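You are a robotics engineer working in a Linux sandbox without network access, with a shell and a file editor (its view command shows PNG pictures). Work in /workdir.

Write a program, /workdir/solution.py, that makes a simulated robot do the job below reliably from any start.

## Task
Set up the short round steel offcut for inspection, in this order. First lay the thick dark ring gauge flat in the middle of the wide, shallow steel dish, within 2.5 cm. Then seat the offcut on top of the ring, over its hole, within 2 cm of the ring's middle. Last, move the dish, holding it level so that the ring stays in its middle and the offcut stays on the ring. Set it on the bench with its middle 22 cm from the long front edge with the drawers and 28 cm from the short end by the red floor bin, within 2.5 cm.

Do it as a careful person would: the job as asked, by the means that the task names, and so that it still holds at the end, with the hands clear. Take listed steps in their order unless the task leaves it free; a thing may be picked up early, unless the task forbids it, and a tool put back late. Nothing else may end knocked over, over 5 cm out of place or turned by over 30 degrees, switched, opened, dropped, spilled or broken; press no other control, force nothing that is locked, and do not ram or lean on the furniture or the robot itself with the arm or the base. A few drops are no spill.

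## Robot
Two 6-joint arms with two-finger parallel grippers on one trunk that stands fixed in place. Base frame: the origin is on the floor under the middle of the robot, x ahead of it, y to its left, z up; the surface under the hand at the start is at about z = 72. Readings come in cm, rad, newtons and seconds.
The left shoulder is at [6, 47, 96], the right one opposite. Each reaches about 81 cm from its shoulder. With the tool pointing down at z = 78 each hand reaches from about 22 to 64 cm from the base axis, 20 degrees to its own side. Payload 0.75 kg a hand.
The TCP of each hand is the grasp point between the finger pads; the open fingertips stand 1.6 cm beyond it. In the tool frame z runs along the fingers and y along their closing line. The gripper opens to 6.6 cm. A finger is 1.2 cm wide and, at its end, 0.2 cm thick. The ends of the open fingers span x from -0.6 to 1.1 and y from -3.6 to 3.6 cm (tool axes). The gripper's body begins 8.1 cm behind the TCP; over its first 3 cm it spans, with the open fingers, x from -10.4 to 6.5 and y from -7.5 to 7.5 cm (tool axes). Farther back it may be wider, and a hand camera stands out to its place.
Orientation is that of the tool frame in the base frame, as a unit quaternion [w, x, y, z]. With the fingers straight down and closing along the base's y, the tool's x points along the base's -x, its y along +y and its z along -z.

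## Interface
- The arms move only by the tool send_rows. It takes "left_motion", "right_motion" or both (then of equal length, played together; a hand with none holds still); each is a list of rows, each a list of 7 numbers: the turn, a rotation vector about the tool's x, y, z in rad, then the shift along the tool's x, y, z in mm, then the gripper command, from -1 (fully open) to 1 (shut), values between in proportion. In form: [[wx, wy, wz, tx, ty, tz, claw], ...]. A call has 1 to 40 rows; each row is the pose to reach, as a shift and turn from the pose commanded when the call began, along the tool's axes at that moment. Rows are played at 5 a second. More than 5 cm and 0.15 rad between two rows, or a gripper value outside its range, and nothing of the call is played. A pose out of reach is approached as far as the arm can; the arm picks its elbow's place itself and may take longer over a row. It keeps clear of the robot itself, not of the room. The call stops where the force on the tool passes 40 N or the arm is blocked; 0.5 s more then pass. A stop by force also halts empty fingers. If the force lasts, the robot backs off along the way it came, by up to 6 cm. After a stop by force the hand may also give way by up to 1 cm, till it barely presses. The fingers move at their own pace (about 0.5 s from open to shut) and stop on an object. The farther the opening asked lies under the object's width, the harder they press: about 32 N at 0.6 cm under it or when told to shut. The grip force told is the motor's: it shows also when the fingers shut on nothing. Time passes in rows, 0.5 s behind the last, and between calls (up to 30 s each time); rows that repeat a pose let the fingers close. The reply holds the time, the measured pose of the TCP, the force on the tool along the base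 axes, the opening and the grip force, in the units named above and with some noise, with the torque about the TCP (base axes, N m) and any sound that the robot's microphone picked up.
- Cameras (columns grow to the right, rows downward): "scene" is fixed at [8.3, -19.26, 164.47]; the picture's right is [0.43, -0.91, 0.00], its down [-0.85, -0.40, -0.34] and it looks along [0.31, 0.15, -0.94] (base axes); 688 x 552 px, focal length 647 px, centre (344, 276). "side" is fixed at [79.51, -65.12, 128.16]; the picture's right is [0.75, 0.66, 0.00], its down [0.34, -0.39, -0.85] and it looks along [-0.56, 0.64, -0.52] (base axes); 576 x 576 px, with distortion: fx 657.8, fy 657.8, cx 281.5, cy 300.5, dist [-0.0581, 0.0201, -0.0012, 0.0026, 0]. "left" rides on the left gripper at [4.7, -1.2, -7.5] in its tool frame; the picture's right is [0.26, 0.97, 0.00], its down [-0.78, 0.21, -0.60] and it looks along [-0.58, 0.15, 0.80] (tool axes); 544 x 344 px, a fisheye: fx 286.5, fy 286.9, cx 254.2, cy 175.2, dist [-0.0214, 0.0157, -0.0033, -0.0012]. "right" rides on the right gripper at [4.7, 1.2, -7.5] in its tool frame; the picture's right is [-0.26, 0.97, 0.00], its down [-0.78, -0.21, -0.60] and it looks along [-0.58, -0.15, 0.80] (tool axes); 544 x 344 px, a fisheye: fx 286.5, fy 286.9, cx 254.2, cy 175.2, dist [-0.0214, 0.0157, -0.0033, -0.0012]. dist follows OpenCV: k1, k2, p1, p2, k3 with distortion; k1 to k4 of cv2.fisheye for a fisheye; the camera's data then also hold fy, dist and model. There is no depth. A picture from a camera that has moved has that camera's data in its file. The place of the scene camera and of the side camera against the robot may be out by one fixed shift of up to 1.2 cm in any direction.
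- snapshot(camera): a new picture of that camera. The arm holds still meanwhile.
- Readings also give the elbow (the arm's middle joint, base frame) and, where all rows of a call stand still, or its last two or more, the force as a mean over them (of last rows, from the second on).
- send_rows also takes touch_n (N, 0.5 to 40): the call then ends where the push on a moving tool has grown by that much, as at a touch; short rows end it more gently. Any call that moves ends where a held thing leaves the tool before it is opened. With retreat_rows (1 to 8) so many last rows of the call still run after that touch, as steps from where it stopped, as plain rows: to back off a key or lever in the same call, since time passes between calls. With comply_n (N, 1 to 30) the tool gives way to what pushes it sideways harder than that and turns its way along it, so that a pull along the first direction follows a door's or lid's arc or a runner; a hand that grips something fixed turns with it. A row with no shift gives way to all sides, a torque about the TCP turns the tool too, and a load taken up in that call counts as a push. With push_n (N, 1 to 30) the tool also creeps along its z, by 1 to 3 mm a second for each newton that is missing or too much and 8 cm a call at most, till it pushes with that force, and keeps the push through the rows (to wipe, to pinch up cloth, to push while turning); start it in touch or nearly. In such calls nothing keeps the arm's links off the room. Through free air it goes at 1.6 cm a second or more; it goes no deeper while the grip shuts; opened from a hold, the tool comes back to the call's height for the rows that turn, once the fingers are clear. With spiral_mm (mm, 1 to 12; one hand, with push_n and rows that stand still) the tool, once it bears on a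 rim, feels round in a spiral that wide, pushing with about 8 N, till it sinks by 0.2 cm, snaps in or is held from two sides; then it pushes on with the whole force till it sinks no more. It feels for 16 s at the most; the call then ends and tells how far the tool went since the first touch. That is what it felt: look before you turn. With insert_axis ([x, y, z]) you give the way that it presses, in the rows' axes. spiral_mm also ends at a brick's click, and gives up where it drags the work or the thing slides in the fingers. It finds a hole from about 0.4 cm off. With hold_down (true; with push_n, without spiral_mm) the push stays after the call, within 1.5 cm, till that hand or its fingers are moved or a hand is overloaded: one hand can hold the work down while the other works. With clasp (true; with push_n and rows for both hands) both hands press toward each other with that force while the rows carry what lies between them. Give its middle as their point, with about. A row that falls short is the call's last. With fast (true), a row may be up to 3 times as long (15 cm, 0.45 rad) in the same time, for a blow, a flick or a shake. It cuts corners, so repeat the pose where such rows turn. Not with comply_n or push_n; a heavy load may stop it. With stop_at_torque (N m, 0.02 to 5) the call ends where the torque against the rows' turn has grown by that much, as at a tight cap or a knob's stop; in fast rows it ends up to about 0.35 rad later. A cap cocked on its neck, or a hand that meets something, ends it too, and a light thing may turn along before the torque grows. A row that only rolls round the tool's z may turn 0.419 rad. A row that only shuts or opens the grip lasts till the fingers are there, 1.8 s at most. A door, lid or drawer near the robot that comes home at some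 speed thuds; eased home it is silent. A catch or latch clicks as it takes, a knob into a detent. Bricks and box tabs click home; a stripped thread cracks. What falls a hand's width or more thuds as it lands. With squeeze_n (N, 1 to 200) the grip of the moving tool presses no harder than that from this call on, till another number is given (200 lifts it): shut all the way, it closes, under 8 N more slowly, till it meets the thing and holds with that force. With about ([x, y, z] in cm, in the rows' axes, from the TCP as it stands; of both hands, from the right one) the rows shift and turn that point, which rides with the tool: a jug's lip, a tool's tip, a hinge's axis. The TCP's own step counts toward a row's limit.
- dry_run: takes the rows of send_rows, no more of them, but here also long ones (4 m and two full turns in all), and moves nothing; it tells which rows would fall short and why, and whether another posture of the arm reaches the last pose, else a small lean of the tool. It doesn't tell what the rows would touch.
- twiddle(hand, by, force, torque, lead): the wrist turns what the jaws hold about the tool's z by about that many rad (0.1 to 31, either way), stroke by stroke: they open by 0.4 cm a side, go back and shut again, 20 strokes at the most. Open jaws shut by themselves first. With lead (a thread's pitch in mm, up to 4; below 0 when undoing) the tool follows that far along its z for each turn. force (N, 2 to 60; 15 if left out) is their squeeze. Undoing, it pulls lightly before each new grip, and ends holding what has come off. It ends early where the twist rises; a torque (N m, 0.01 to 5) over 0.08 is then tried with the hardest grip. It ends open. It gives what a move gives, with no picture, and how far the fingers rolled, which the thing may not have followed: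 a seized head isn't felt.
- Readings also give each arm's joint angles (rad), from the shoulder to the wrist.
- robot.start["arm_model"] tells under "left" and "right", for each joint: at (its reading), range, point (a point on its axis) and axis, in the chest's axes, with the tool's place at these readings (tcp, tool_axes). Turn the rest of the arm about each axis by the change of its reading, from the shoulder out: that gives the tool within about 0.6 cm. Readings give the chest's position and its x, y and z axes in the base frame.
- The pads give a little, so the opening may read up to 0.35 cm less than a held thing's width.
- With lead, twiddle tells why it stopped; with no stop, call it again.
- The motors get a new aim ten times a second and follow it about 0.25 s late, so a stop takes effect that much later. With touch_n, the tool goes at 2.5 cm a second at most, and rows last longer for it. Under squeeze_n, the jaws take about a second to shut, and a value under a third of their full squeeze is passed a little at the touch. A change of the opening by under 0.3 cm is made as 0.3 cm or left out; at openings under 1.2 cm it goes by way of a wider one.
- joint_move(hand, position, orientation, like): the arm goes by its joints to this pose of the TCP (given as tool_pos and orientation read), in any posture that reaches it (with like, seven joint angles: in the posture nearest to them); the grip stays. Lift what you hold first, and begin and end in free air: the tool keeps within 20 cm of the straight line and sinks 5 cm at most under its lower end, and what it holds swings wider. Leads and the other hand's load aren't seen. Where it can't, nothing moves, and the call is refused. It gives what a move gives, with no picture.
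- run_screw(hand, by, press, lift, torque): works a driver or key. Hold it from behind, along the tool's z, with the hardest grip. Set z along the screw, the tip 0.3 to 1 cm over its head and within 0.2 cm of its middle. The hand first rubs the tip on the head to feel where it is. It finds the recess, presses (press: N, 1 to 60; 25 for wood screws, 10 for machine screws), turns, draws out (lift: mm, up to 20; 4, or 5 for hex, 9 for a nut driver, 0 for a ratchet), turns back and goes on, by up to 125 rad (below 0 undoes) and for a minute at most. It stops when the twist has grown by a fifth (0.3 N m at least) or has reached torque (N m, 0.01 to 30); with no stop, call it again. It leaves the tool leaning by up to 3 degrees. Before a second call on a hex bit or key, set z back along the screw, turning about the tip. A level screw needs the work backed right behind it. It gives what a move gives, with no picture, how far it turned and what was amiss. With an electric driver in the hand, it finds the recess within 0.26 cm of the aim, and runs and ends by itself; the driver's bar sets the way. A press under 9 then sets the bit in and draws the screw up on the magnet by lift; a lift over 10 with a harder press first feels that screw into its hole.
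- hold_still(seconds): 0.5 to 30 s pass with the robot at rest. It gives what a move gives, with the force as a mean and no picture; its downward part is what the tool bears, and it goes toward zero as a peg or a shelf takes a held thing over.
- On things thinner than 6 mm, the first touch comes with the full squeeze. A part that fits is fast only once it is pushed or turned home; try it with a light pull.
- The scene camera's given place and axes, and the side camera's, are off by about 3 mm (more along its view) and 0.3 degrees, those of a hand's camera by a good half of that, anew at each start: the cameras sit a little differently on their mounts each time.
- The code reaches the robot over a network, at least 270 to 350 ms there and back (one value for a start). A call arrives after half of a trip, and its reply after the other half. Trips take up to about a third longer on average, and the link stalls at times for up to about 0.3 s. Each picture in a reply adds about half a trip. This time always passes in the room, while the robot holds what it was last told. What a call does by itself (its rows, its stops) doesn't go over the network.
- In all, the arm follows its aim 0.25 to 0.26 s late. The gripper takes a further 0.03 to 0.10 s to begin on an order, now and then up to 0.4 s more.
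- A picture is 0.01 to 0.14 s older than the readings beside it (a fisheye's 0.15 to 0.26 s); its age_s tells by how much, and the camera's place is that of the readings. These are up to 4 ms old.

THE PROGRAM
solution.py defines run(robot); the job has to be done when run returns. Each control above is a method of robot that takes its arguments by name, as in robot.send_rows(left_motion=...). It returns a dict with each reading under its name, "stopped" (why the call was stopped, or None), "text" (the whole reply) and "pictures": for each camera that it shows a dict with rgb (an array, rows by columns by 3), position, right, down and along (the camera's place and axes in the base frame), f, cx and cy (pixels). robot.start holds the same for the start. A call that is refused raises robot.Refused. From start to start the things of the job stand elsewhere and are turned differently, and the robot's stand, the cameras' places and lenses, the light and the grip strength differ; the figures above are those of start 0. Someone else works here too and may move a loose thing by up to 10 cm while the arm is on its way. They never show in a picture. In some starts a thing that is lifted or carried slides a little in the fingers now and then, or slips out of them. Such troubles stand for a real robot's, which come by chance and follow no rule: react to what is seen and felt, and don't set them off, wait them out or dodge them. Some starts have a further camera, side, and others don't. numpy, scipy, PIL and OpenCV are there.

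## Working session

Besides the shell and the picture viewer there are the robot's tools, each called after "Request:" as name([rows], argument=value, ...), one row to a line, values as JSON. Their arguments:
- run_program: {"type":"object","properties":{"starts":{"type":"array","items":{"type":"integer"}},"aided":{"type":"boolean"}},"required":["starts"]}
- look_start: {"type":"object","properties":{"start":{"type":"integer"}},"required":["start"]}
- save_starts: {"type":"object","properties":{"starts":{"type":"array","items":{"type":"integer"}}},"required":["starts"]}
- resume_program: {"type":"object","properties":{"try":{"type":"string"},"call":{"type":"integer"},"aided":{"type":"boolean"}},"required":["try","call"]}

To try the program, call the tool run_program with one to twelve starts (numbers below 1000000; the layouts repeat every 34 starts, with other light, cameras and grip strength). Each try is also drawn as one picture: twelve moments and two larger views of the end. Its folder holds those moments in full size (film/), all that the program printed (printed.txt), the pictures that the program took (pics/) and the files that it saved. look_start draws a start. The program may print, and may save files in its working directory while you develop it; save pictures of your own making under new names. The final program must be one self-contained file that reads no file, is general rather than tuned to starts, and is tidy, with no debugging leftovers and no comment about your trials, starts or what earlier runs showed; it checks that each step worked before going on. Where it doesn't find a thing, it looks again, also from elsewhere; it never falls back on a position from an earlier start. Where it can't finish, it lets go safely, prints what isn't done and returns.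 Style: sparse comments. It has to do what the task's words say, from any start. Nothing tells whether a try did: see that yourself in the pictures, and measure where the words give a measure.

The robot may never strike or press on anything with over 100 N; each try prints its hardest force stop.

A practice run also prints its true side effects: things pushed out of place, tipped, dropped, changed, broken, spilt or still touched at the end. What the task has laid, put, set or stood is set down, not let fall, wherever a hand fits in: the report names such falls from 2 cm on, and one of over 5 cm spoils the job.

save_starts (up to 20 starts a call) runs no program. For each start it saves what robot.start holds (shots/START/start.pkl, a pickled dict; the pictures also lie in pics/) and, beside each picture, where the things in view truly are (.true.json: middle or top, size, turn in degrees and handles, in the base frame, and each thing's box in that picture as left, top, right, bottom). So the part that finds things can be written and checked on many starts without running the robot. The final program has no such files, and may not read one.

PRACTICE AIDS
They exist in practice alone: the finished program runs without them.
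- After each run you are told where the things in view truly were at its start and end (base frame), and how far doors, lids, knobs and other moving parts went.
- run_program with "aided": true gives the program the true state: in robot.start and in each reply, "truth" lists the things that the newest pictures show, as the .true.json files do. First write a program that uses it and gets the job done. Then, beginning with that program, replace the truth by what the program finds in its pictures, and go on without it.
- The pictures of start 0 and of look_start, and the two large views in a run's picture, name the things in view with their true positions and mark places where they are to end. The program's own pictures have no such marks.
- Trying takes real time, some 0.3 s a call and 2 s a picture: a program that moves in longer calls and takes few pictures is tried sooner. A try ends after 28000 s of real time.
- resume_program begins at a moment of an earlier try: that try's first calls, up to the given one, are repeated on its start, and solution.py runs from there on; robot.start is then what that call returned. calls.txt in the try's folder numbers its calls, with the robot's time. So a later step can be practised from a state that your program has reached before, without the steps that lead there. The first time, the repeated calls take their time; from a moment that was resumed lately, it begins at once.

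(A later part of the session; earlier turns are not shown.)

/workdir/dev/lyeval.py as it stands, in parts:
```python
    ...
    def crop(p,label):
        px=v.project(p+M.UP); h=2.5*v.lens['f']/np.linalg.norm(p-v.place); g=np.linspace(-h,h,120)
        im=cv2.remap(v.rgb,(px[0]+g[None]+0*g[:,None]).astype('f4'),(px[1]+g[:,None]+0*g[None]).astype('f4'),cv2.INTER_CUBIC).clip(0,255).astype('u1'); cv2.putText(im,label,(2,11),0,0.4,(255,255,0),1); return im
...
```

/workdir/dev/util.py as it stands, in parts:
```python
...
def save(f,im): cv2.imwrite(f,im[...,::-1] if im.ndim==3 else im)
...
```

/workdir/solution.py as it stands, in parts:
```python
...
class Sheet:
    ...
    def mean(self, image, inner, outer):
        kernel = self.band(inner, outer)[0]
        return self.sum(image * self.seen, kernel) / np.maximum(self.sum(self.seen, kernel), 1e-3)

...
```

Request:
run_program(starts=[235,236,237,238,239,240,241,242,243,244,245])

```text
start 235: the program ran to its end; ended at 237 s after 113 calls; force stops 0; side effects: none; picture: runs/041_start235/film.png
truly, at the start (base frame, cm): thread ring gauge middle [36.9, -6.2, 73.2], turned 49.0 degrees; steel parts dish middle [41.5, -44.8, 74.1], turned -37.0 degrees; steel offcut middle [42.6, -12.9, 72.7], turned 101.0 degrees; steel bench top top [54.0, -65.0, 72.0], turned -180.0 degrees; green start button middle [66.6, -46.0, 79.1], slid to -0.0 (shut 0.0, open 0.4); black stop button middle [66.6, -52.5, 79.1], slid to -0.0 (shut 0.0, open 0.4); outfeed switch middle [66.6, -39.0, 79.7], turned to 0.0 degrees (shut 0.0, open 60.0); blue reset button middle [66.6, -59.0, 79.1], slid to -0.0 (shut 0.0, open 0.4); infeed switch middle [66.6, -32.0, 79.7], turned to 0.0 degrees (shut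 0.0, open 60.0); bolt middle [54.0, -12.0, 72.9], turned 180.0 degrees; red emergency stop middle [68.0, -66.3, 80.9], slid to 0.0 (shut 0.0, open 0.6)
truly, at the end (base frame, cm): thread ring gauge middle [40.6, 7.1, 74.6], turned -6.0 degrees; steel parts dish middle [40.4, 7.3, 74.1], turned -31.0 degrees; steel offcut middle [40.1, 6.3, 76.5], turned 60.0 degrees; steel bench top top [54.0, -65.0, 72.0], turned -180.0 degrees; red emergency stop middle [68.0, -66.3, 80.9], slid to 0.0 (shut 0.0, open 0.6); green start button middle [66.6, -46.0, 79.1], slid to -0.0 (shut 0.0, open 0.4); outfeed switch middle [66.6, -39.0, 79.7], turned to 0.0 degrees (shut 0.0, open 60.0); infeed switch middle [66.6, -32.0, 79.7], turned to 0.0 degrees (shut 0.0, open 60.0); white jog dies button middle [76.5, -46.0, 79.1], slid to -0.0 (shut 0.0, open 0.4)
truly, parts that move: green start button slides from 0 (shut) to 4 (open) mm: -0 at the start, -0 to -0 on the way, -0 at the end; black stop button slides from 0 (shut) to 4 (open) mm: -0 at the start, -0 to -0 on the way, -0 at the end; outfeed switch turns from 0 (shut) to 60 (open) degrees: 0 at the start, 0 to 0 on the way, 0 at the end; blue reset button slides from 0 (shut) to 4 (open) mm: -0 at the start, -0 to -0 on the way, -0 at the end; infeed switch turns from 0 (shut) to 60 (open) degrees: 0 at the start, 0 to 0 on the way, 0 at the end; red emergency stop slides from 0 (shut) to 6 (open) mm: 0 at the start, 0 to 0 on the way, 0 at the end; yellow zero button slides from 0 (shut) to 4 (open) mm: -0 at the start, -0 to -0 on the way, -0 at the end; grey jog pusher button slides from 0 (shut) to 4 (open) mm: -0 at the start, -0 to -0 on the way, -0 at the end
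Done.

start 236: the program ran to its end; ended at 218 s after 104 calls; force stops 0; side effects: none; picture: runs/041_start236/film.png
truly, at the start (base frame, cm): thread ring gauge middle [45.6, -10.4, 73.2], turned -29.0 degrees; steel parts dish middle [29.9, -24.3, 74.1], turned -99.0 degrees; steel offcut middle [37.2, -3.1, 72.7], turned 153.0 degrees; steel bench top top [54.0, -65.0, 72.0], turned -180.0 degrees; outfeed switch middle [66.6, -39.0, 79.7], turned to 0.0 degrees (shut 0.0, open 60.0); infeed switch middle [66.6, -32.0, 79.7], turned to 0.0 degrees (shut 0.0, open 60.0); green start button middle [66.6, -46.0, 79.1], slid to -0.0 (shut 0.0, open 0.4); bolt middle [54.0, -1.0, 72.9], turned 180.0 degrees; black stop button middle [66.6, -52.5, 79.1], slid to -0.0 (shut 0.0, open 0.4); work lamp switch middle [76.5, -39.0, 79.7], turned to 60.0 degrees (shut 0.0, open 60.0); coolant pump switch middle [76.5, -32.0, 79.7], turned to 60.0 degrees (shut 0.0, open 60.0); white jog dies button middle [76.5, -46.0, 79.1], slid to -0.0 (shut 0.0, open 0.4); grey jog pusher button middle [76.5, -52.5, 79.1], slid to -0.0 (shut 0.0, open 0.4); bronze drive nut middle [71.0, -15.0, 74.0], turned 180.0 degrees; left bench drawer middle [37.5, -15.0, 60.3], slid to 0.0 (shut 0.0, open 38.0); bronze drive nut middle [71.0, 2.0, 74.0], turned -140.0 degrees
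truly, at the end (base frame, cm): thread ring gauge middle [41.9, 6.9, 74.6], turned -67.0 degrees; steel parts dish middle [41.7, 6.5, 74.1], turned -133.0 degrees; steel offcut middle [41.1, 6.3, 76.5], turned 115.0 degrees; steel bench top top [54.0, -65.0, 72.0], turned -180.0 degrees; infeed switch middle [66.6, -32.0, 79.7], turned to 0.0 degrees (shut 0.0, open 60.0)
truly, parts that move: outfeed switch turns from 0 (shut) to 60 (open) degrees: 0 at the start, 0 to 0 on the way, 0 at the end; infeed switch turns from 0 (shut) to 60 (open) degrees: 0 at the start, 0 to 0 on the way, 0 at the end; green start button slides from 0 (shut) to 4 (open) mm: -0 at the start, -0 to -0 on the way, -0 at the end; black stop button slides from 0 (shut) to 4 (open) mm: -0 at the start, -0 to -0 on the way, -0 at the end; work lamp switch turns from 0 (shut) to 60 (open) degrees: 60 at the start, 60 to 60 on the way, 60 at the end; coolant pump switch turns from 0 (shut) to 60 (open) degrees: 60 at the start, 60 to 60 on the way, 60 at the end; white jog dies button slides from 0 (shut) to 4 (open) mm: -0 at the start, -0 to -0 on the way, -0 at the end; grey jog pusher button slides from 0 (shut) to 4 (open) mm: -0 at the start, -0 to -0 on the way, -0 at the end
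Done.

start 237: the program ran to its end; ended at 243 s after 111 calls; force stops 0; side effects: none; picture: runs/041_start237/film.png
truly, at the start (base frame, cm): thread ring gauge middle [45.6, 0.7, 73.2], turned -159.0 degrees; steel parts dish middle [50.9, -28.4, 74.1], turned 88.0 degrees; steel offcut middle [23.7, -0.8, 72.7], turned -150.0 degrees; bolt middle [54.0, 4.1, 72.9], turned 180.0 degrees; left bench drawer middle [37.5, -10.0, 60.3], slid to 0.0 (shut 0.0, open 38.0); infeed switch middle [66.6, -27.0, 79.7], turned to 0.0 degrees (shut 0.0, open 60.0); outfeed switch middle [66.6, -34.0, 79.7], turned to 0.0 degrees (shut 0.0, open 60.0); bronze drive nut middle [70.0, -2.0, 74.0], turned -160.0 degrees; bronze drive nut middle [71.0, 7.0, 74.0], turned -140.0 degrees; green start button middle [66.6, -41.0, 79.1], slid to -0.0 (shut 0.0, open 0.4)
truly, at the end (base frame, cm): thread ring gauge middle [41.1, 12.6, 74.6], turned -173.0 degrees; steel parts dish middle [41.2, 12.6, 74.1], turned 90.0 degrees; steel offcut middle [41.3, 12.0, 76.5], turned 167.0 degrees; steel bench top top [54.0, -60.0, 72.0], turned 180.0 degrees; black stop button middle [66.6, -47.5, 79.1], slid to -0.0 (shut 0.0, open 0.4); green start button middle [66.6, -41.0, 79.1], slid to -0.0 (shut 0.0, open 0.4)
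truly, parts that move: left bench drawer slides from 0 (shut) to 380 (open) mm: 0 at the start, 0 to 0 on the way, 0 at the end; infeed switch turns from 0 (shut) to 60 (open) degrees: 0 at the start, 0 to 0 on the way, 0 at the end; outfeed switch turns from 0 (shut) to 60 (open) degrees: 0 at the start, 0 to 0 on the way, 0 at the end; green start button slides from 0 (shut) to 4 (open) mm: -0 at the start, -0 to -0 on the way, -0 at the end; black stop button slides from 0 (shut) to 4 (open) mm: -0 at the start, -0 to -0 on the way, -0 at the end; yellow zero button slides from 0 (shut) to 4 (open) mm: -0 at the start, -0 to -0 on the way, -0 at the end; coolant pump switch turns from 0 (shut) to 60 (open) degrees: 60 at the start, 60 to 60 on the way, 60 at the end; main switch turns from 0 (shut) to 60 (open) degrees: 60 at the start, 60 to 60 on the way, 60 at the end
Done.

start 238: the program ran to its end; ended at 350 s after 166 calls; force stops 0; side effects: none; picture: runs/041_start238/film.png
truly, at the start (base frame, cm): thread ring gauge middle [51.6, 4.3, 73.2], turned -104.0 degrees; steel parts dish middle [37.8, -34.8, 74.1], turned -86.0 degrees; steel offcut middle [46.4, -5.9, 72.7], turned 91.0 degrees; infeed switch middle [66.6, -27.0, 79.7], turned to 0.0 degrees (shut 0.0, open 60.0); outfeed switch middle [66.6, -34.0, 79.7], turned to 0.0 degrees (shut 0.0, open 60.0); green start button middle [66.6, -41.0, 79.1], slid to -0.0 (shut 0.0, open 0.4); black stop button middle [66.6, -47.5, 79.1], slid to -0.0 (shut 0.0, open 0.4); left bench drawer middle [37.5, -10.0, 60.3], slid to 0.0 (shut 0.0, open 38.0)
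truly, at the end (base frame, cm): thread ring gauge middle [41.0, 12.9, 74.6], turned 176.0 degrees; steel parts dish middle [40.9, 12.8, 74.1], turned -95.0 degrees; steel offcut middle [40.3, 12.5, 76.5], turned 53.0 degrees; red emergency stop middle [68.0, -61.3, 80.9], slid to 0.0 (shut 0.0, open 0.6); blue reset button middle [66.6, -54.0, 79.1], slid to -0.0 (shut 0.0, open 0.4); black stop button middle [66.6, -47.5, 79.1], slid to -0.0 (shut 0.0, open 0.4); green start button middle [66.6, -41.0, 79.1], slid to -0.0 (shut 0.0, open 0.4); outfeed switch middle [66.6, -34.0, 79.7], turned to 0.0 degrees (shut 0.0, open 60.0)
truly, parts that move: infeed switch turns from 0 (shut) to 60 (open) degrees: 0 at the start, 0 to 0 on the way, 0 at the end; outfeed switch turns from 0 (shut) to 60 (open) degrees: 0 at the start, 0 to 0 on the way, 0 at the end; green start button slides from 0 (shut) to 4 (open) mm: -0 at the start, -0 to -0 on the way, -0 at the end; black stop button slides from 0 (shut) to 4 (open) mm: -0 at the start, -0 to -0 on the way, -0 at the end; left bench drawer slides from 0 (shut) to 380 (open) mm: 0 at the start, 0 to 0 on the way, 0 at the end; yellow zero button slides from 0 (shut) to 4 (open) mm: -0 at the start, -0 to -0 on the way, -0 at the end; coolant pump switch turns from 0 (shut) to 60 (open) degrees: 60 at the start, 60 to 60 on the way, 60 at the end; red emergency stop slides from 0 (shut) to 6 (open) mm: 0 at the start, 0 to 0 on the way, 0 at the end
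Setback: the ring is not where it was.
Setback: the dish has shifted in the fingers.
Done.

start 239: the program ran to its end; ended at 291 s after 134 calls; force stops 0; side effects: none; picture: runs/041_start239/film.png
truly, at the start (base frame, cm): thread ring gauge middle [47.8, -19.4, 73.2], turned -96.0 degrees; steel parts dish middle [33.6, -35.8, 74.1], turned -101.0 degrees; steel offcut middle [27.5, -16.7, 72.7], turned 180.0 degrees; bolt middle [49.0, -3.6, 72.9], turned 180.0 degrees; outfeed switch middle [61.6, -39.0, 79.7], turned to 0.0 degrees (shut 0.0, open 60.0); green start button middle [61.6, -46.0, 79.1], slid to -0.0 (shut 0.0, open 0.4); infeed switch middle [61.6, -32.0, 79.7], turned to 0.0 degrees (shut 0.0, open 60.0); black stop button middle [61.6, -52.5, 79.1], slid to -0.0 (shut 0.0, open 0.4); blue reset button middle [61.6, -59.0, 79.1], slid to -0.0 (shut 0.0, open 0.4); bronze drive nut middle [65.0, -7.0, 74.0], turned -160.0 degrees; bronze drive nut middle [66.0, 2.0, 74.0], turned -140.0 degrees; bronze drive nut middle [66.0, -15.0, 74.0], turned 180.0 degrees; red emergency stop middle [63.0, -66.3, 80.9], slid to 0.0 (shut 0.0, open 0.6); work lamp switch middle [71.5, -39.0, 79.7], turned to 60.0 degrees (shut 0.0, open 60.0); white jog dies button middle [71.5, -46.0, 79.1], slid to -0.0 (shut 0.0, open 0.4); coolant pump switch middle [71.5, -32.0, 79.7], turned to 60.0 degrees (shut 0.0, open 60.0)
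truly, at the end (base frame, cm): thread ring gauge middle [37.1, 6.9, 74.6], turned -113.0 degrees; steel parts dish middle [36.7, 6.8, 74.1], turned -102.0 degrees; steel offcut middle [37.4, 6.4, 76.5], turned 164.0 degrees; steel bench top top [49.0, -65.0, 72.0], turned -180.0 degrees; blue reset button middle [61.6, -59.0, 79.1], slid to -0.0 (shut 0.0, open 0.4); black stop button middle [61.6, -52.5, 79.1], slid to -0.0 (shut 0.0, open 0.4); green start button middle [61.6, -46.0, 79.1], slid to -0.0 (shut 0.0, open 0.4); outfeed switch middle [61.6, -39.0, 79.7], turned to 0.0 degrees (shut 0.0, open 60.0); infeed switch middle [61.6, -32.0, 79.7], turned to 0.0 degrees (shut 0.0, open 60.0)
truly, parts that move: outfeed switch turns from 0 (shut) to 60 (open) degrees: 0 at the start, 0 to 0 on the way, 0 at the end; green start button slides from 0 (shut) to 4 (open) mm: -0 at the start, -0 to -0 on the way, -0 at the end; infeed switch turns from 0 (shut) to 60 (open) degrees: 0 at the start, 0 to 0 on the way, 0 at the end; black stop button slides from 0 (shut) to 4 (open) mm: -0 at the start, -0 to -0 on the way, -0 at the end; blue reset button slides from 0 (shut) to 4 (open) mm: -0 at the start, -0 to -0 on the way, -0 at the end; red emergency stop slides from 0 (shut) to 6 (open) mm: 0 at the start, 0 to 0 on the way, 0 at the end; work lamp switch turns from 0 (shut) to 60 (open) degrees: 60 at the start, 60 to 60 on the way, 60 at the end; white jog dies button slides from 0 (shut) to 4 (open) mm: -0 at the start, -0 to -0 on the way, -0 at the end
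Setback: the ring is not where it was.
Setback: the right arm stopped in row 9 (right hand): the held thing left the tool; the commanded pose is now the measured one.
Done.

start 240: the program ran to its end; ended at 281 s after 136 calls; force stops 0; side effects: none; picture: runs/041_start240/film.png
truly, at the start (base frame, cm): thread ring gauge middle [29.3, -3.1, 73.2], turned 93.0 degrees; steel parts dish middle [31.0, -26.5, 74.1], turned 89.0 degrees; steel offcut middle [37.5, -10.1, 72.7], turned 112.0 degrees; bolt middle [49.5, -2.0, 72.9], turned 180.0 degrees; infeed switch middle [71.6, -27.0, 79.7], turned to 0.0 degrees (shut 0.0, open 60.0); outfeed switch middle [71.6, -34.0, 79.7], turned to 0.0 degrees (shut 0.0, open 60.0); green start button middle [71.6, -41.0, 79.1], slid to -0.0 (shut 0.0, open 0.4); black stop button middle [71.6, -47.5, 79.1], slid to -0.0 (shut 0.0, open 0.4); left bench drawer middle [42.5, -10.0, 60.3], slid to 0.0 (shut 0.0, open 38.0); blue reset button middle [71.6, -54.0, 79.1], slid to -0.0 (shut 0.0, open 0.4)
truly, at the end (base frame, cm): thread ring gauge middle [46.6, 11.9, 74.6], turned 109.0 degrees; steel parts dish middle [46.3, 11.7, 74.1], turned 92.0 degrees; steel offcut middle [46.6, 10.9, 76.5], turned 114.0 degrees; steel bench top top [59.0, -60.0, 72.0], turned 180.0 degrees; black stop button middle [71.6, -47.5, 79.1], slid to -0.0 (shut 0.0, open 0.4)
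truly, parts that move: infeed switch turns from 0 (shut) to 60 (open) degrees: 0 at the start, 0 to 0 on the way, 0 at the end; outfeed switch turns from 0 (shut) to 60 (open) degrees: 0 at the start, 0 to 0 on the way, 0 at the end; green start button slides from 0 (shut) to 4 (open) mm: -0 at the start, -0 to -0 on the way, -0 at the end; black stop button slides from 0 (shut) to 4 (open) mm: -0 at the start, -0 to -0 on the way, -0 at the end; left bench drawer slides from 0 (shut) to 380 (open) mm: 0 at the start, 0 to 0 on the way, 0 at the end; blue reset button slides from 0 (shut) to 4 (open) mm: -0 at the start, -0 to -0 on the way, -0 at the end; coolant pump switch turns from 0 (shut) to 60 (open) degrees: 60 at the start, 60 to 60 on the way, 60 at the end; red emergency stop slides from 0 (shut) to 6 (open) mm: 0 at the start, 0 to 0 on the way, 0 at the end
Done.

start 241: the program ran to its end; ended at 319 s after 160 calls; force stops 0; side effects: none; picture: runs/041_start241/film.png
truly, at the start (base frame, cm): thread ring gauge middle [49.4, -12.6, 73.2], turned -176.0 degrees; steel parts dish middle [31.3, -28.2, 74.1], turned -89.0 degrees; steel offcut middle [31.8, -2.1, 72.7], turned 62.0 degrees; steel bench top top [59.0, -60.0, 72.0], turned -180.0 degrees; bolt middle [52.3, -2.0, 72.9], turned 180.0 degrees; outfeed switch middle [71.6, -34.0, 79.7], turned to 0.0 degrees (shut 0.0, open 60.0); infeed switch middle [71.6, -27.0, 79.7], turned to 0.0 degrees (shut 0.0, open 60.0); left bench drawer middle [42.5, -10.0, 60.3], slid to 0.0 (shut 0.0, open 38.0); green start button middle [71.6, -41.0, 79.1], slid to -0.0 (shut 0.0, open 0.4); black stop button middle [71.6, -47.5, 79.1], slid to -0.0 (shut 0.0, open 0.4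)
truly, at the end (base frame, cm): thread ring gauge middle [46.9, 12.5, 74.6], turned 178.0 degrees; steel parts dish middle [46.7, 11.6, 74.1], turned -93.0 degrees; steel offcut middle [46.9, 12.4, 76.5], turned 33.0 degrees; steel bench top top [59.0, -60.0, 72.0], turned -180.0 degrees; blue reset button middle [71.6, -54.0, 79.1], slid to -0.0 (shut 0.0, open 0.4); red emergency stop middle [73.0, -61.3, 80.9], slid to 0.0 (shut 0.0, open 0.6); black stop button middle [71.6, -47.5, 79.1], slid to -0.0 (shut 0.0, open 0.4); green start button middle [71.6, -41.0, 79.1], slid to -0.0 (shut 0.0, open 0.4)
truly, parts that move: outfeed switch turns from 0 (shut) to 60 (open) degrees: 0 at the start, 0 to 0 on the way, 0 at the end; infeed switch turns from 0 (shut) to 60 (open) degrees: 0 at the start, 0 to 0 on the way, 0 at the end; left bench drawer slides from 0 (shut) to 380 (open) mm: 0 at the start, 0 to 0 on the way, 0 at the end; green start button slides from 0 (shut) to 4 (open) mm: -0 at the start, -0 to -0 on the way, -0 at the end; black stop button slides from 0 (shut) to 4 (open) mm: -0 at the start, -0 to -0 on the way, -0 at the end; blue reset button slides from 0 (shut) to 4 (open) mm: -0 at the start, -0 to -0 on the way, -0 at the end; coolant pump switch turns from 0 (shut) to 60 (open) degrees: 60 at the start, 60 to 60 on the way, 60 at the end; work lamp switch turns from 0 (shut) to 60 (open) degrees: 60 at the start, 60 to 60 on the way, 60 at the end
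Setback: the dish has shifted in the fingers.
Done.

start 242: the program ran to its end; ended at 317 s after 152 calls; force stops 0; side effects: none; picture: runs/041_start242/film.png
truly, at the start (base frame, cm): thread ring gauge middle [49.7, -23.5, 73.2], turned 85.0 degrees; steel parts dish middle [42.2, -43.1, 74.1], turned -11.0 degrees; steel offcut middle [37.1, -9.1, 72.7], turned -179.0 degrees; steel bench top top [59.0, -60.0, 72.0], turned -180.0 degrees; green start button middle [71.6, -41.0, 79.1], slid to -0.0 (shut 0.0, open 0.4); outfeed switch middle [71.6, -34.0, 79.7], turned to 0.0 degrees (shut 0.0, open 60.0); black stop button middle [71.6, -47.5, 79.1], slid to -0.0 (shut 0.0, open 0.4); infeed switch middle [71.6, -27.0, 79.7], turned to 0.0 degrees (shut 0.0, open 60.0); blue reset button middle [71.6, -54.0, 79.1], slid to -0.0 (shut 0.0, open 0.4); bolt middle [59.0, -15.8, 72.9], turned 180.0 degrees; red emergency stop middle [73.0, -61.3, 80.9], slid to 0.0 (shut 0.0, open 0.6)
truly, at the end (base frame, cm): thread ring gauge middle [46.0, 12.1, 74.6], turned 60.0 degrees; steel parts dish middle [45.6, 12.1, 74.1], turned -23.0 degrees; steel offcut middle [45.0, 11.6, 76.5], turned 125.0 degrees; steel bench top top [59.0, -60.0, 72.0], turned -180.0 degrees; green start button middle [71.6, -41.0, 79.1], slid to -0.0 (shut 0.0, open 0.4)
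truly, parts that move: green start button slides from 0 (shut) to 4 (open) mm: -0 at the start, -0 to -0 on the way, -0 at the end; outfeed switch turns from 0 (shut) to 60 (open) degrees: 0 at the start, 0 to 0 on the way, 0 at the end; black stop button slides from 0 (shut) to 4 (open) mm: -0 at the start, -0 to -0 on the way, -0 at the end; infeed switch turns from 0 (shut) to 60 (open) degrees: 0 at the start, 0 to 0 on the way, 0 at the end; blue reset button slides from 0 (shut) to 4 (open) mm: -0 at the start, -0 to -0 on the way, -0 at the end; red emergency stop slides from 0 (shut) to 6 (open) mm: 0 at the start, 0 to 0 on the way, 0 at the end; left bench drawer slides from 0 (shut) to 380 (open) mm: 0 at the start, 0 to 0 on the way, 0 at the end; coolant pump switch turns from 0 (shut) to 60 (open) degrees: 60 at the start, 60 to 60 on the way, 60 at the end
Setback: the right arm stopped in row 5 (right hand): the held thing left the tool; the commanded pose is now the measured one.
Done.

start 243: the program ran to its end; ended at 216 s after 101 calls; force stops 0; side effects: none; picture: runs/041_start243/film.png
truly, at the start (base frame, cm): thread ring gauge middle [48.6, -32.6, 73.2], turned 108.0 degrees; steel parts dish middle [44.9, -47.5, 74.1], turned 147.0 degrees; steel offcut middle [25.6, -35.9, 72.7], turned 52.0 degrees; steel bench top top [54.0, -65.0, 72.0], turned -180.0 degrees; left bench drawer middle [37.5, -15.0, 60.3], slid to 0.0 (shut 0.0, open 38.0); bolt middle [54.0, -25.4, 72.9], turned 180.0 degrees; infeed switch middle [66.6, -32.0, 79.7], turned to 0.0 degrees (shut 0.0, open 60.0); outfeed switch middle [66.6, -39.0, 79.7], turned to 0.0 degrees (shut 0.0, open 60.0); green start button middle [66.6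, -46.0, 79.1], slid to -0.0 (shut 0.0, open 0.4); black stop button middle [66.6, -52.5, 79.1], slid to -0.0 (shut 0.0, open 0.4)
truly, at the end (base frame, cm): thread ring gauge middle [41.5, 6.5, 74.6], turned 92.0 degrees; steel parts dish middle [41.5, 6.4, 74.1], turned 143.0 degrees; steel offcut middle [41.3, 5.8, 76.5], turned 50.0 degrees; steel bench top top [54.0, -65.0, 72.0], turned -180.0 degrees; blue reset button middle [66.6, -59.0, 79.1], slid to -0.0 (shut 0.0, open 0.4); black stop button middle [66.6, -52.5, 79.1], slid to -0.0 (shut 0.0, open 0.4); green start button middle [66.6, -46.0, 79.1], slid to -0.0 (shut 0.0, open 0.4); outfeed switch middle [66.6, -39.0, 79.7], turned to 0.0 degrees (shut 0.0, open 60.0)
truly, parts that move: left bench drawer slides from 0 (shut) to 380 (open) mm: 0 at the start, 0 to 0 on the way, 0 at the end; infeed switch turns from 0 (shut) to 60 (open) degrees: 0 at the start, 0 to 0 on the way, 0 at the end; outfeed switch turns from 0 (shut) to 60 (open) degrees: 0 at the start, 0 to 0 on the way, 0 at the end; green start button slides from 0 (shut) to 4 (open) mm: -0 at the start, -0 to -0 on the way, -0 at the end; black stop button slides from 0 (shut) to 4 (open) mm: -0 at the start, -0 to -0 on the way, -0 at the end; blue reset button slides from 0 (shut) to 4 (open) mm: -0 at the start, -0 to -0 on the way, -0 at the end; red emergency stop slides from 0 (shut) to 6 (open) mm: 0 at the start, 0 to 0 on the way, 0 at the end; yellow zero button slides from 0 (shut) to 4 (open) mm: -0 at the start, -0 to -0 on the way, -0 at the end
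Done.

start 244: the program ran to its end; ended at 228 s after 108 calls; force stops 0; side effects: none; picture: runs/041_start244/film.png
truly, at the start (base frame, cm): thread ring gauge middle [39.5, -12.9, 73.2], turned -61.0 degrees; steel parts dish middle [48.6, -36.9, 74.1], turned -36.0 degrees; steel offcut middle [36.5, -6.3, 72.7], turned 165.0 degrees; steel bench top top [54.0, -60.0, 72.0], turned -180.0 degrees; bolt middle [54.0, -4.9, 72.9], turned 180.0 degrees; black stop button middle [66.6, -47.5, 79.1], slid to -0.0 (shut 0.0, open 0.4); green start button middle [66.6, -41.0, 79.1], slid to -0.0 (shut 0.0, open 0.4); blue reset button middle [66.6, -54.0, 79.1], slid to -0.0 (shut 0.0, open 0.4); outfeed switch middle [66.6, -34.0, 79.7], turned to 0.0 degrees (shut 0.0, open 60.0); red emergency stop middle [68.0, -61.3, 80.9], slid to 0.0 (shut 0.0, open 0.6); infeed switch middle [66.6, -27.0, 79.7], turned to 0.0 degrees (shut 0.0, open 60.0); bronze drive nut middle [70.0, -2.0, 74.0], turned -160.0 degrees; bronze drive nut middle [71.0, 7.0, 74.0], turned -140.0 degrees
truly, at the end (base frame, cm): thread ring gauge middle [41.5, 11.7, 74.6], turned -97.0 degrees; steel parts dish middle [41.0, 11.9, 74.1], turned -31.0 degrees; steel offcut middle [41.0, 10.8, 76.5], turned 139.0 degrees; steel bench top top [54.0, -60.0, 72.0], turned -180.0 degrees; outfeed switch middle [66.6, -34.0, 79.7], turned to 0.0 degrees (shut 0.0, open 60.0)
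truly, parts that move: black stop button slides from 0 (shut) to 4 (open) mm: -0 at the start, -0 to -0 on the way, -0 at the end; green start button slides from 0 (shut) to 4 (open) mm: -0 at the start, -0 to -0 on the way, -0 at the end; blue reset button slides from 0 (shut) to 4 (open) mm: -0 at the start, -0 to -0 on the way, -0 at the end; outfeed switch turns from 0 (shut) to 60 (open) degrees: 0 at the start, 0 to 0 on the way, 0 at the end; red emergency stop slides from 0 (shut) to 6 (open) mm: 0 at the start, 0 to 0 on the way, 0 at the end; infeed switch turns from 0 (shut) to 60 (open) degrees: 0 at the start, 0 to 0 on the way, 0 at the end; yellow zero button slides from 0 (shut) to 4 (open) mm: -0 at the start, -0 to -0 on the way, -0 at the end; coolant pump switch turns from 0 (shut) to 60 (open) degrees: 60 at the start, 60 to 60 on the way, 60 at the end
Done.

start 245: the program ran to its end; ended at 223 s after 110 calls; force stops 0; side effects: none; picture: runs/041_start245/film.png
truly, at the start (base frame, cm): thread ring gauge middle [37.7, -13.9, 73.2], turned -179.0 degrees; steel parts dish middle [29.8, -31.5, 74.1], turned 163.0 degrees; steel offcut middle [30.2, -16.8, 72.7], turned -12.0 degrees; steel bench top top [49.0, -60.0, 72.0], turned -180.0 degrees; outfeed switch middle [61.6, -34.0, 79.7], turned to 0.0 degrees (shut 0.0, open 60.0); green start button middle [61.6, -41.0, 79.1], slid to -0.0 (shut 0.0, open 0.4); black stop button middle [61.6, -47.5, 79.1], slid to -0.0 (shut 0.0, open 0.4); infeed switch middle [61.6, -27.0, 79.7], turned to 0.0 degrees (shut 0.0, open 60.0); blue reset button middle [61.6, -54.0, 79.1], slid to -0.0 (shut 0.0, open 0.4); bolt middle [49.0, -9.8, 72.9], turned 180.0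 degrees; red emergency stop middle [63.0, -61.3, 80.9], slid to 0.0 (shut 0.0, open 0.6); work lamp switch middle [71.5, -34.0, 79.7], turned to 60.0 degrees (shut 0.0, open 60.0); white jog dies button middle [71.5, -41.0, 79.1], slid to -0.0 (shut 0.0, open 0.4); grey jog pusher button middle [71.5, -47.5, 79.1], slid to -0.0 (shut 0.0, open 0.4); coolant pump switch middle [71.5, -27.0, 79.7], turned to 60.0 degrees (shut 0.0, open 60.0); yellow zero button middle [71.5, -54.0, 79.1], slid to -0.0 (shut 0.0, open 0.4)
truly, at the end (base frame, cm): thread ring gauge middle [35.9, 12.0, 74.6], turned 142.0 degrees; steel parts dish middle [35.8, 12.0, 74.1], turned 139.0 degrees; steel offcut middle [35.9, 11.1, 76.5], turned -52.0 degrees; steel bench top top [49.0, -60.0, 72.0], turned -180.0 degrees; red emergency stop middle [63.0, -61.3, 80.9], slid to 0.0 (shut 0.0, open 0.6); blue reset button middle [61.6, -54.0, 79.1], slid to -0.0 (shut 0.0, open 0.4); black stop button middle [61.6, -47.5, 79.1], slid to -0.0 (shut 0.0, open 0.4); green start button middle [61.6, -41.0, 79.1], slid to -0.0 (shut 0.0, open 0.4); outfeed switch middle [61.6, -34.0, 79.7], turned to 0.0 degrees (shut 0.0, open 60.0); infeed switch middle [61.6, -27.0, 79.7], turned to 0.0 degrees (shut 0.0, open 60.0); gauge jaw middle [73.0, -76.0, 76.1], slid to 0.0 (shut 0.0, open 10.0)
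truly, parts that move: outfeed switch turns from 0 (shut) to 60 (open) degrees: 0 at the start, 0 to 0 on the way, 0 at the end; green start button slides from 0 (shut) to 4 (open) mm: -0 at the start, -0 to -0 on the way, -0 at the end; black stop button slides from 0 (shut) to 4 (open) mm: -0 at the start, -0 to -0 on the way, -0 at the end; infeed switch turns from 0 (shut) to 60 (open) degrees: 0 at the start, 0 to 0 on the way, 0 at the end; blue reset button slides from 0 (shut) to 4 (open) mm: -0 at the start, -0 to -0 on the way, -0 at the end; red emergency stop slides from 0 (shut) to 6 (open) mm: 0 at the start, 0 to 0 on the way, 0 at the end; work lamp switch turns from 0 (shut) to 60 (open) degrees: 60 at the start, 60 to 60 on the way, 60 at the end; white jog dies button slides from 0 (shut) to 4 (open) mm: -0 at the start, -0 to -0 on the way, -0 at the end
Done.
```

```bash
cd /workdir && python3 - <<'EOF'
import numpy as np
E={212:((41.0,17.1),(40.8,16.9),(41.0,16.9),(54,-55)),213:((46.1,11.5),(45.9,11.7),(45.3,10.8),(59,-60)),214:((41.1,16.9),(41.0,17.1),(41.7,15.7),(54,-55)),215:((41.5,12.1),(41.1,12.2),(41.3,11.2),(54,-60)),216:((35.3,6.3),(34.9,6.5),(35.5,5.6),(49,-65)),217:((45.7,12.0),(45.5,12.2),(45.7,11.9),(59,-60)),218:((41.9,12.2),(41.3,12.0),(41.7,11.5),(54,-60)),219:((41.2,16.2),(40.4,17.2),(41.2,15.2),(54,-55)),220:((41.5,6.3),(41.1,6.8),(41.2,5.8),(54,-65)),221:((45.7,7.4),(45.7,7.5),(45.5,6.8),(59,-65)),222:((37.0,11.0),(36.7,11.5),(36.7,10.4),(49,-60)),223:((41.9,12.4),(41.5,12.4),(41.8,11.9),(54,-60)),
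224:((41.9,12.1),(41.4,12.1),(41.7,11.4),(54,-60)),225:((42.0,11.9),(41.5,11.9),(41.8,11.3),(54,-60)),226:((46.9,12.1),(46.6,11.8),(47.4,11.9),(59,-60)),227:((40.8,17.0),(40.6,17.1),(40.8,16.3),(54,-55)),228:((42.0,11.9),(41.3,12.2),(41.5,11.3),(54,-60)),229:((40.5,17.4),(40.4,17.3),(40.7,16.9),(54,-55)),230:((36.7,11.9),(36.5,12.0),(36.8,10.8),(49,-60)),231:((41.1,11.9),(40.9,11.8),(40.8,11.2),(54,-60)),232:((36.5,7.0),(36.6,7.0),(36.4,6.2),(49,-65)),233:((41.0,7.8),(40.5,7.0),(40.7,6.7),(54,-65)),234:((36.8,11.3),(36.4,11.5),(36.6,10.6),(49,-60)),
235:((40.6,7.1),(40.4,7.3),(40.1,6.3),(54,-65)),236:((41.9,6.9),(41.7,6.5),(41.1,6.3),(54,-65)),237:((41.1,12.6),(41.2,12.6),(41.3,12.0),(54,-60)),238:((41.0,12.9),(40.9,12.8),(40.3,12.5),(54,-60)),239:((37.1,6.9),(36.7,6.8),(37.4,6.4),(49,-65)),240:((46.6,11.9),(46.3,11.7),(46.6,10.9),(59,-60)),241:((46.9,12.5),(46.7,11.6),(46.9,12.4),(59,-60)),242:((46.0,12.1),(45.6,12.1),(45.0,11.6),(59,-60)),243:((41.5,6.5),(41.5,6.4),(41.3,5.8),(54,-65)),244:((41.5,11.7),(41.0,11.9),(41.0,10.8),(54,-60)),245:((35.9,12.0),(35.8,12.0),(35.9,11.1),(49,-60))}
d=lambda a,b:float(np.hypot(*(np.array(a)-b)))
R=np.array([(d(r,s),d(c,r),d(s,(b[0]-13,b[1]+72))) for r,s,c,b in E.values()])
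print(len(R),'worst ring/offcut/dish',R.max(0).round(2),'mean',R.mean(0).round(2))
EOF
grep -H Setback runs/039_*/printed.txt runs/04[01]_*/printed.txt | cut -c1-120; cmp solution.py runs/041_start245/solution.py && echo same
python3 - <<'EOF'
from PIL import Image
ims=[Image.open(f'/workdir/runs/{r}/film.png').crop((0,0,1280,600)) for r in('041_start239','041_start242')]
o=Image.new('RGB',(1280,1200)); [o.paste(im,(0,600*k)) for k,im in enumerate(ims)]; o.save('/tmp/slips.png')
ims=[Image.open(f'/workdir/runs/{r}/film.png').crop((0,400,1280,600)) for r in('040_start228','041_start238','041_start241')]
o=Image.new('RGB',(1280,600)); [o.paste(im,(0,200*k)) for k,im in enumerate(ims)]; o.save('/tmp/shifts.png')
EOF
```

```text
34 worst ring/offcut/dish [1.28 1.34 1.21] mean [0.41 0.76 0.52]
runs/039_start213/printed.txt:Setback: the right arm stopped in row 12 (right hand): the held thing left the tool; the c
runs/039_start221/printed.txt:Setback: the ring is not where it was.
runs/040_start228/printed.txt:Setback: the dish has shifted in the fingers.
runs/040_start231/printed.txt:Setback: the ring is not where it was.
runs/041_start238/printed.txt:Setback: the ring is not where it was.
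runs/041_start238/printed.txt:Setback: the dish has shifted in the fingers.
runs/041_start239/printed.txt:Setback: the ring is not where it was.
runs/041_start239/printed.txt:Setback: the right arm stopped in row 9 (right hand): the held thing left the tool; the co
runs/041_start241/printed.txt:Setback: the dish has shifted in the fingers.
runs/041_start242/printed.txt:Setback: the right arm stopped in row 5 (right hand): the held thing left the tool; the co
same
```

View /tmp/slips.png

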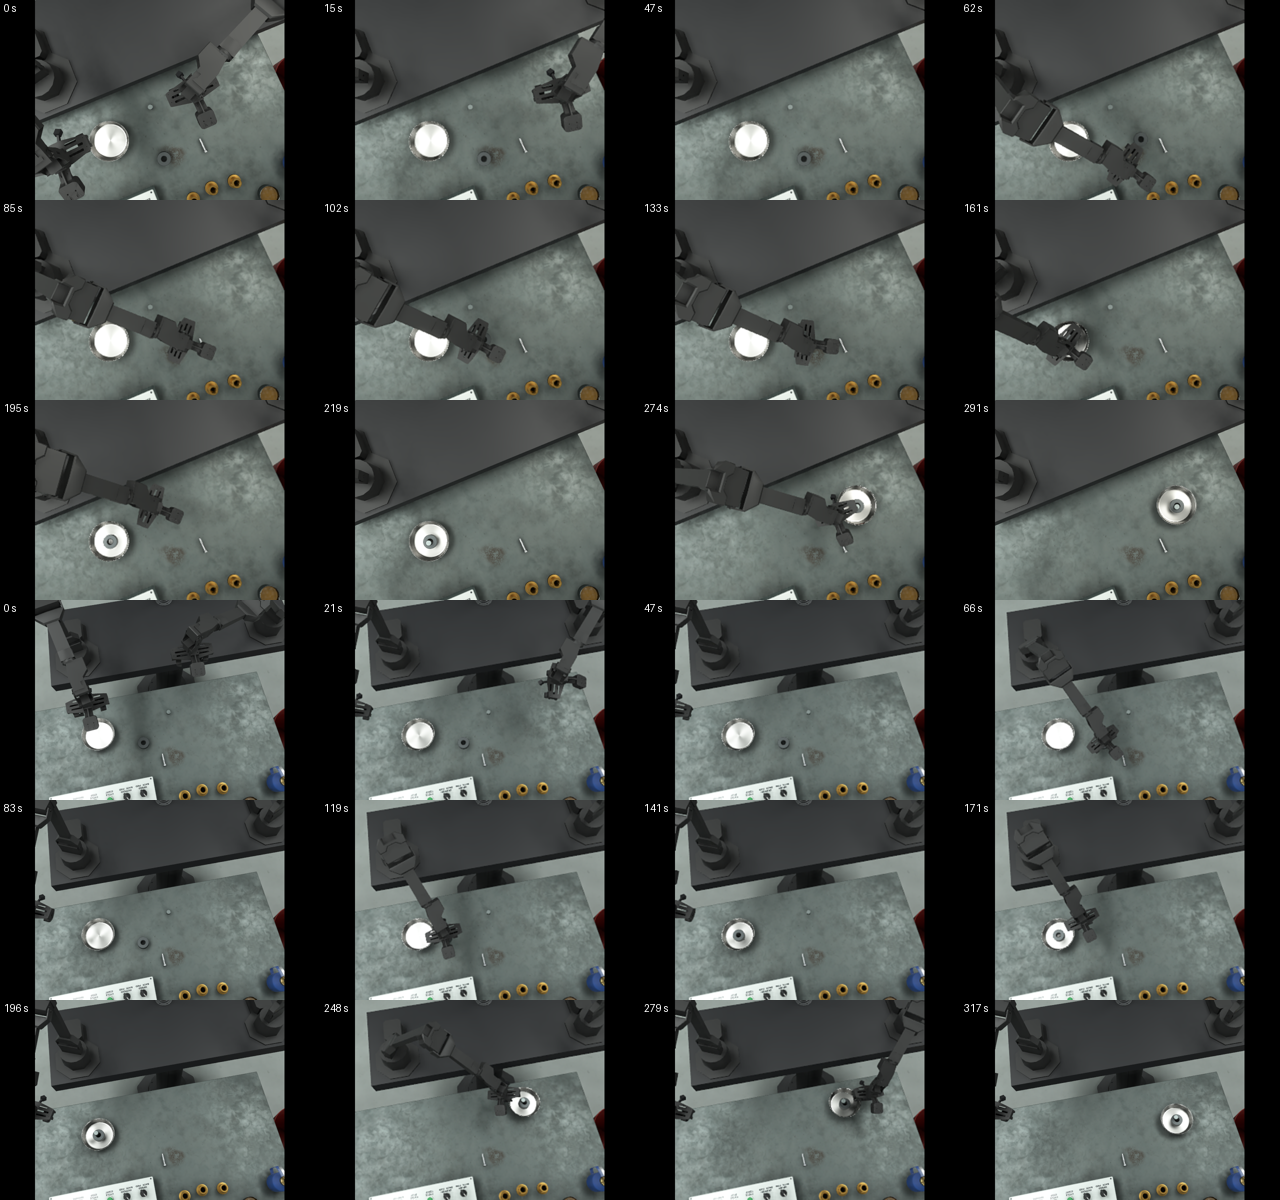

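View /tmp/shifts.png

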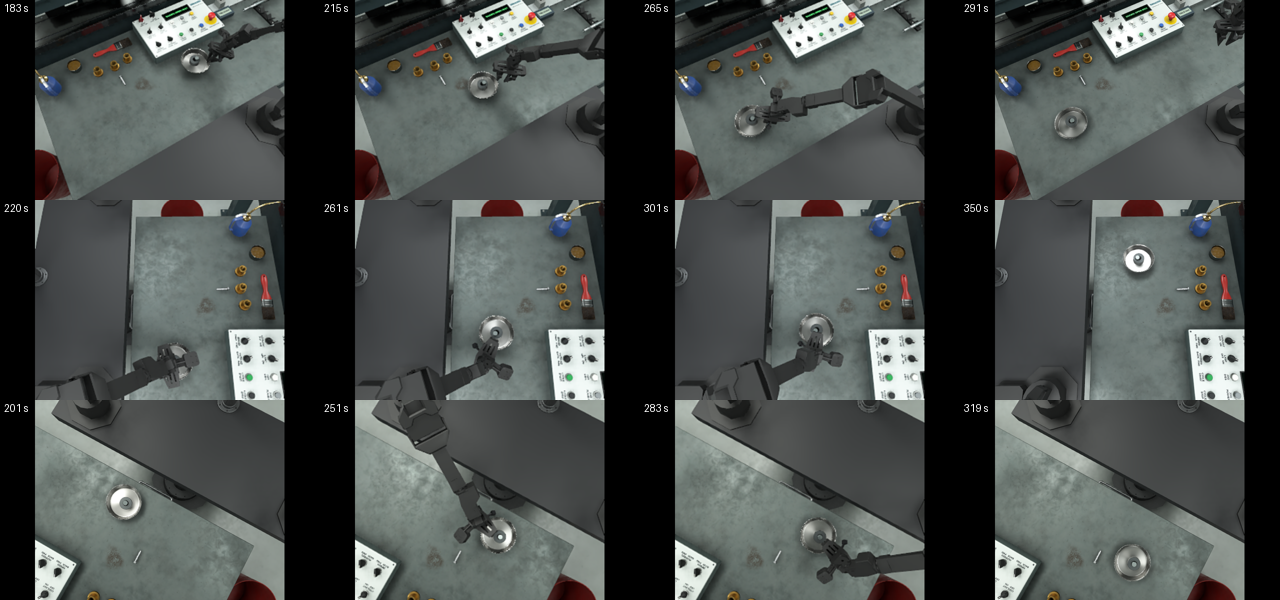

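```bash
cd /workdir && grep -nE "#|print\(|^import|^from" solution.py | cut -c1-150; grep -ciE "debug|truth|pickle|open\(|\.pkl|\.json" solution.py; cmp solution.py dev/final_v9.py && echo final
```

```text
6:import copy
7:from contextlib import suppress
8:from dataclasses import dataclass, replace
9:from functools import partial
10:from itertools import takewhile
11:from typing import Callable
13:import cv2
14:import numpy as np
15:from scipy.ndimage import median_filter
16:from scipy.optimize import least_squares
17:from scipy.spatial import cKDTree
18:from scipy.spatial.transform import Rotation
42:SEAT_OFFSET = 0.8  # keeps the offcut from tipping into the hole's chamfer
91:# Pictures
337:    if not view.fisheye:  # from close by, the dish's wall may look darker than the ring
359:    # Complex numbers in the thing's own axes; 'shear' is how far a point seems to shift for each cm of height.
434:# Things
442:    gap: float  # opening of the fingers on the way in
443:    widths: tuple  # openings that mean it is held
444:    tips: float  # height of the fingertips over its foot
445:    seat: float = 0.0  # height at which it bears another thing
446:    room: float = 0.0  # how far from its middle that thing may lie
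447:    faint: float = 0.35  # least score that confirms it where it was seen before
448:    axis: float = None  # heading of its axis, if it is not upright
449:    tippings: tuple = ()  # ways to right it, in degrees: the fingers' lean before and after, and their side lean after
482:FALLEN = replace(OFFCUT, candidates=partial(offcut_candidates, radius=FACE_R))  # on a bright floor only its face shows
494:# Arms
570:        bend = forearm - np.arctan2(R[2, 2], fingers.real) + 0.7 * abs(fingers.imag)  # a straight wrist may flip over
607:        if abs(self.force[2]) > 17:  # a straining shoulder is not urged any harder
726:# The job
747:        self.upset, self.seated = set(), False  # what may have tipped over; whether the offcut was put on the ring
803:        # The dish's floor, seen through the ring's hole, looks much like a seated offcut.
913:            thing = replace(thing, **BY_FACES)  # the dish's wall may be in the way beside it
1170:            print(f"Setback: {setback}.")
1178:    print("Not done: " + "; ".join(left) + "." if left else "Done.")
0
final
```

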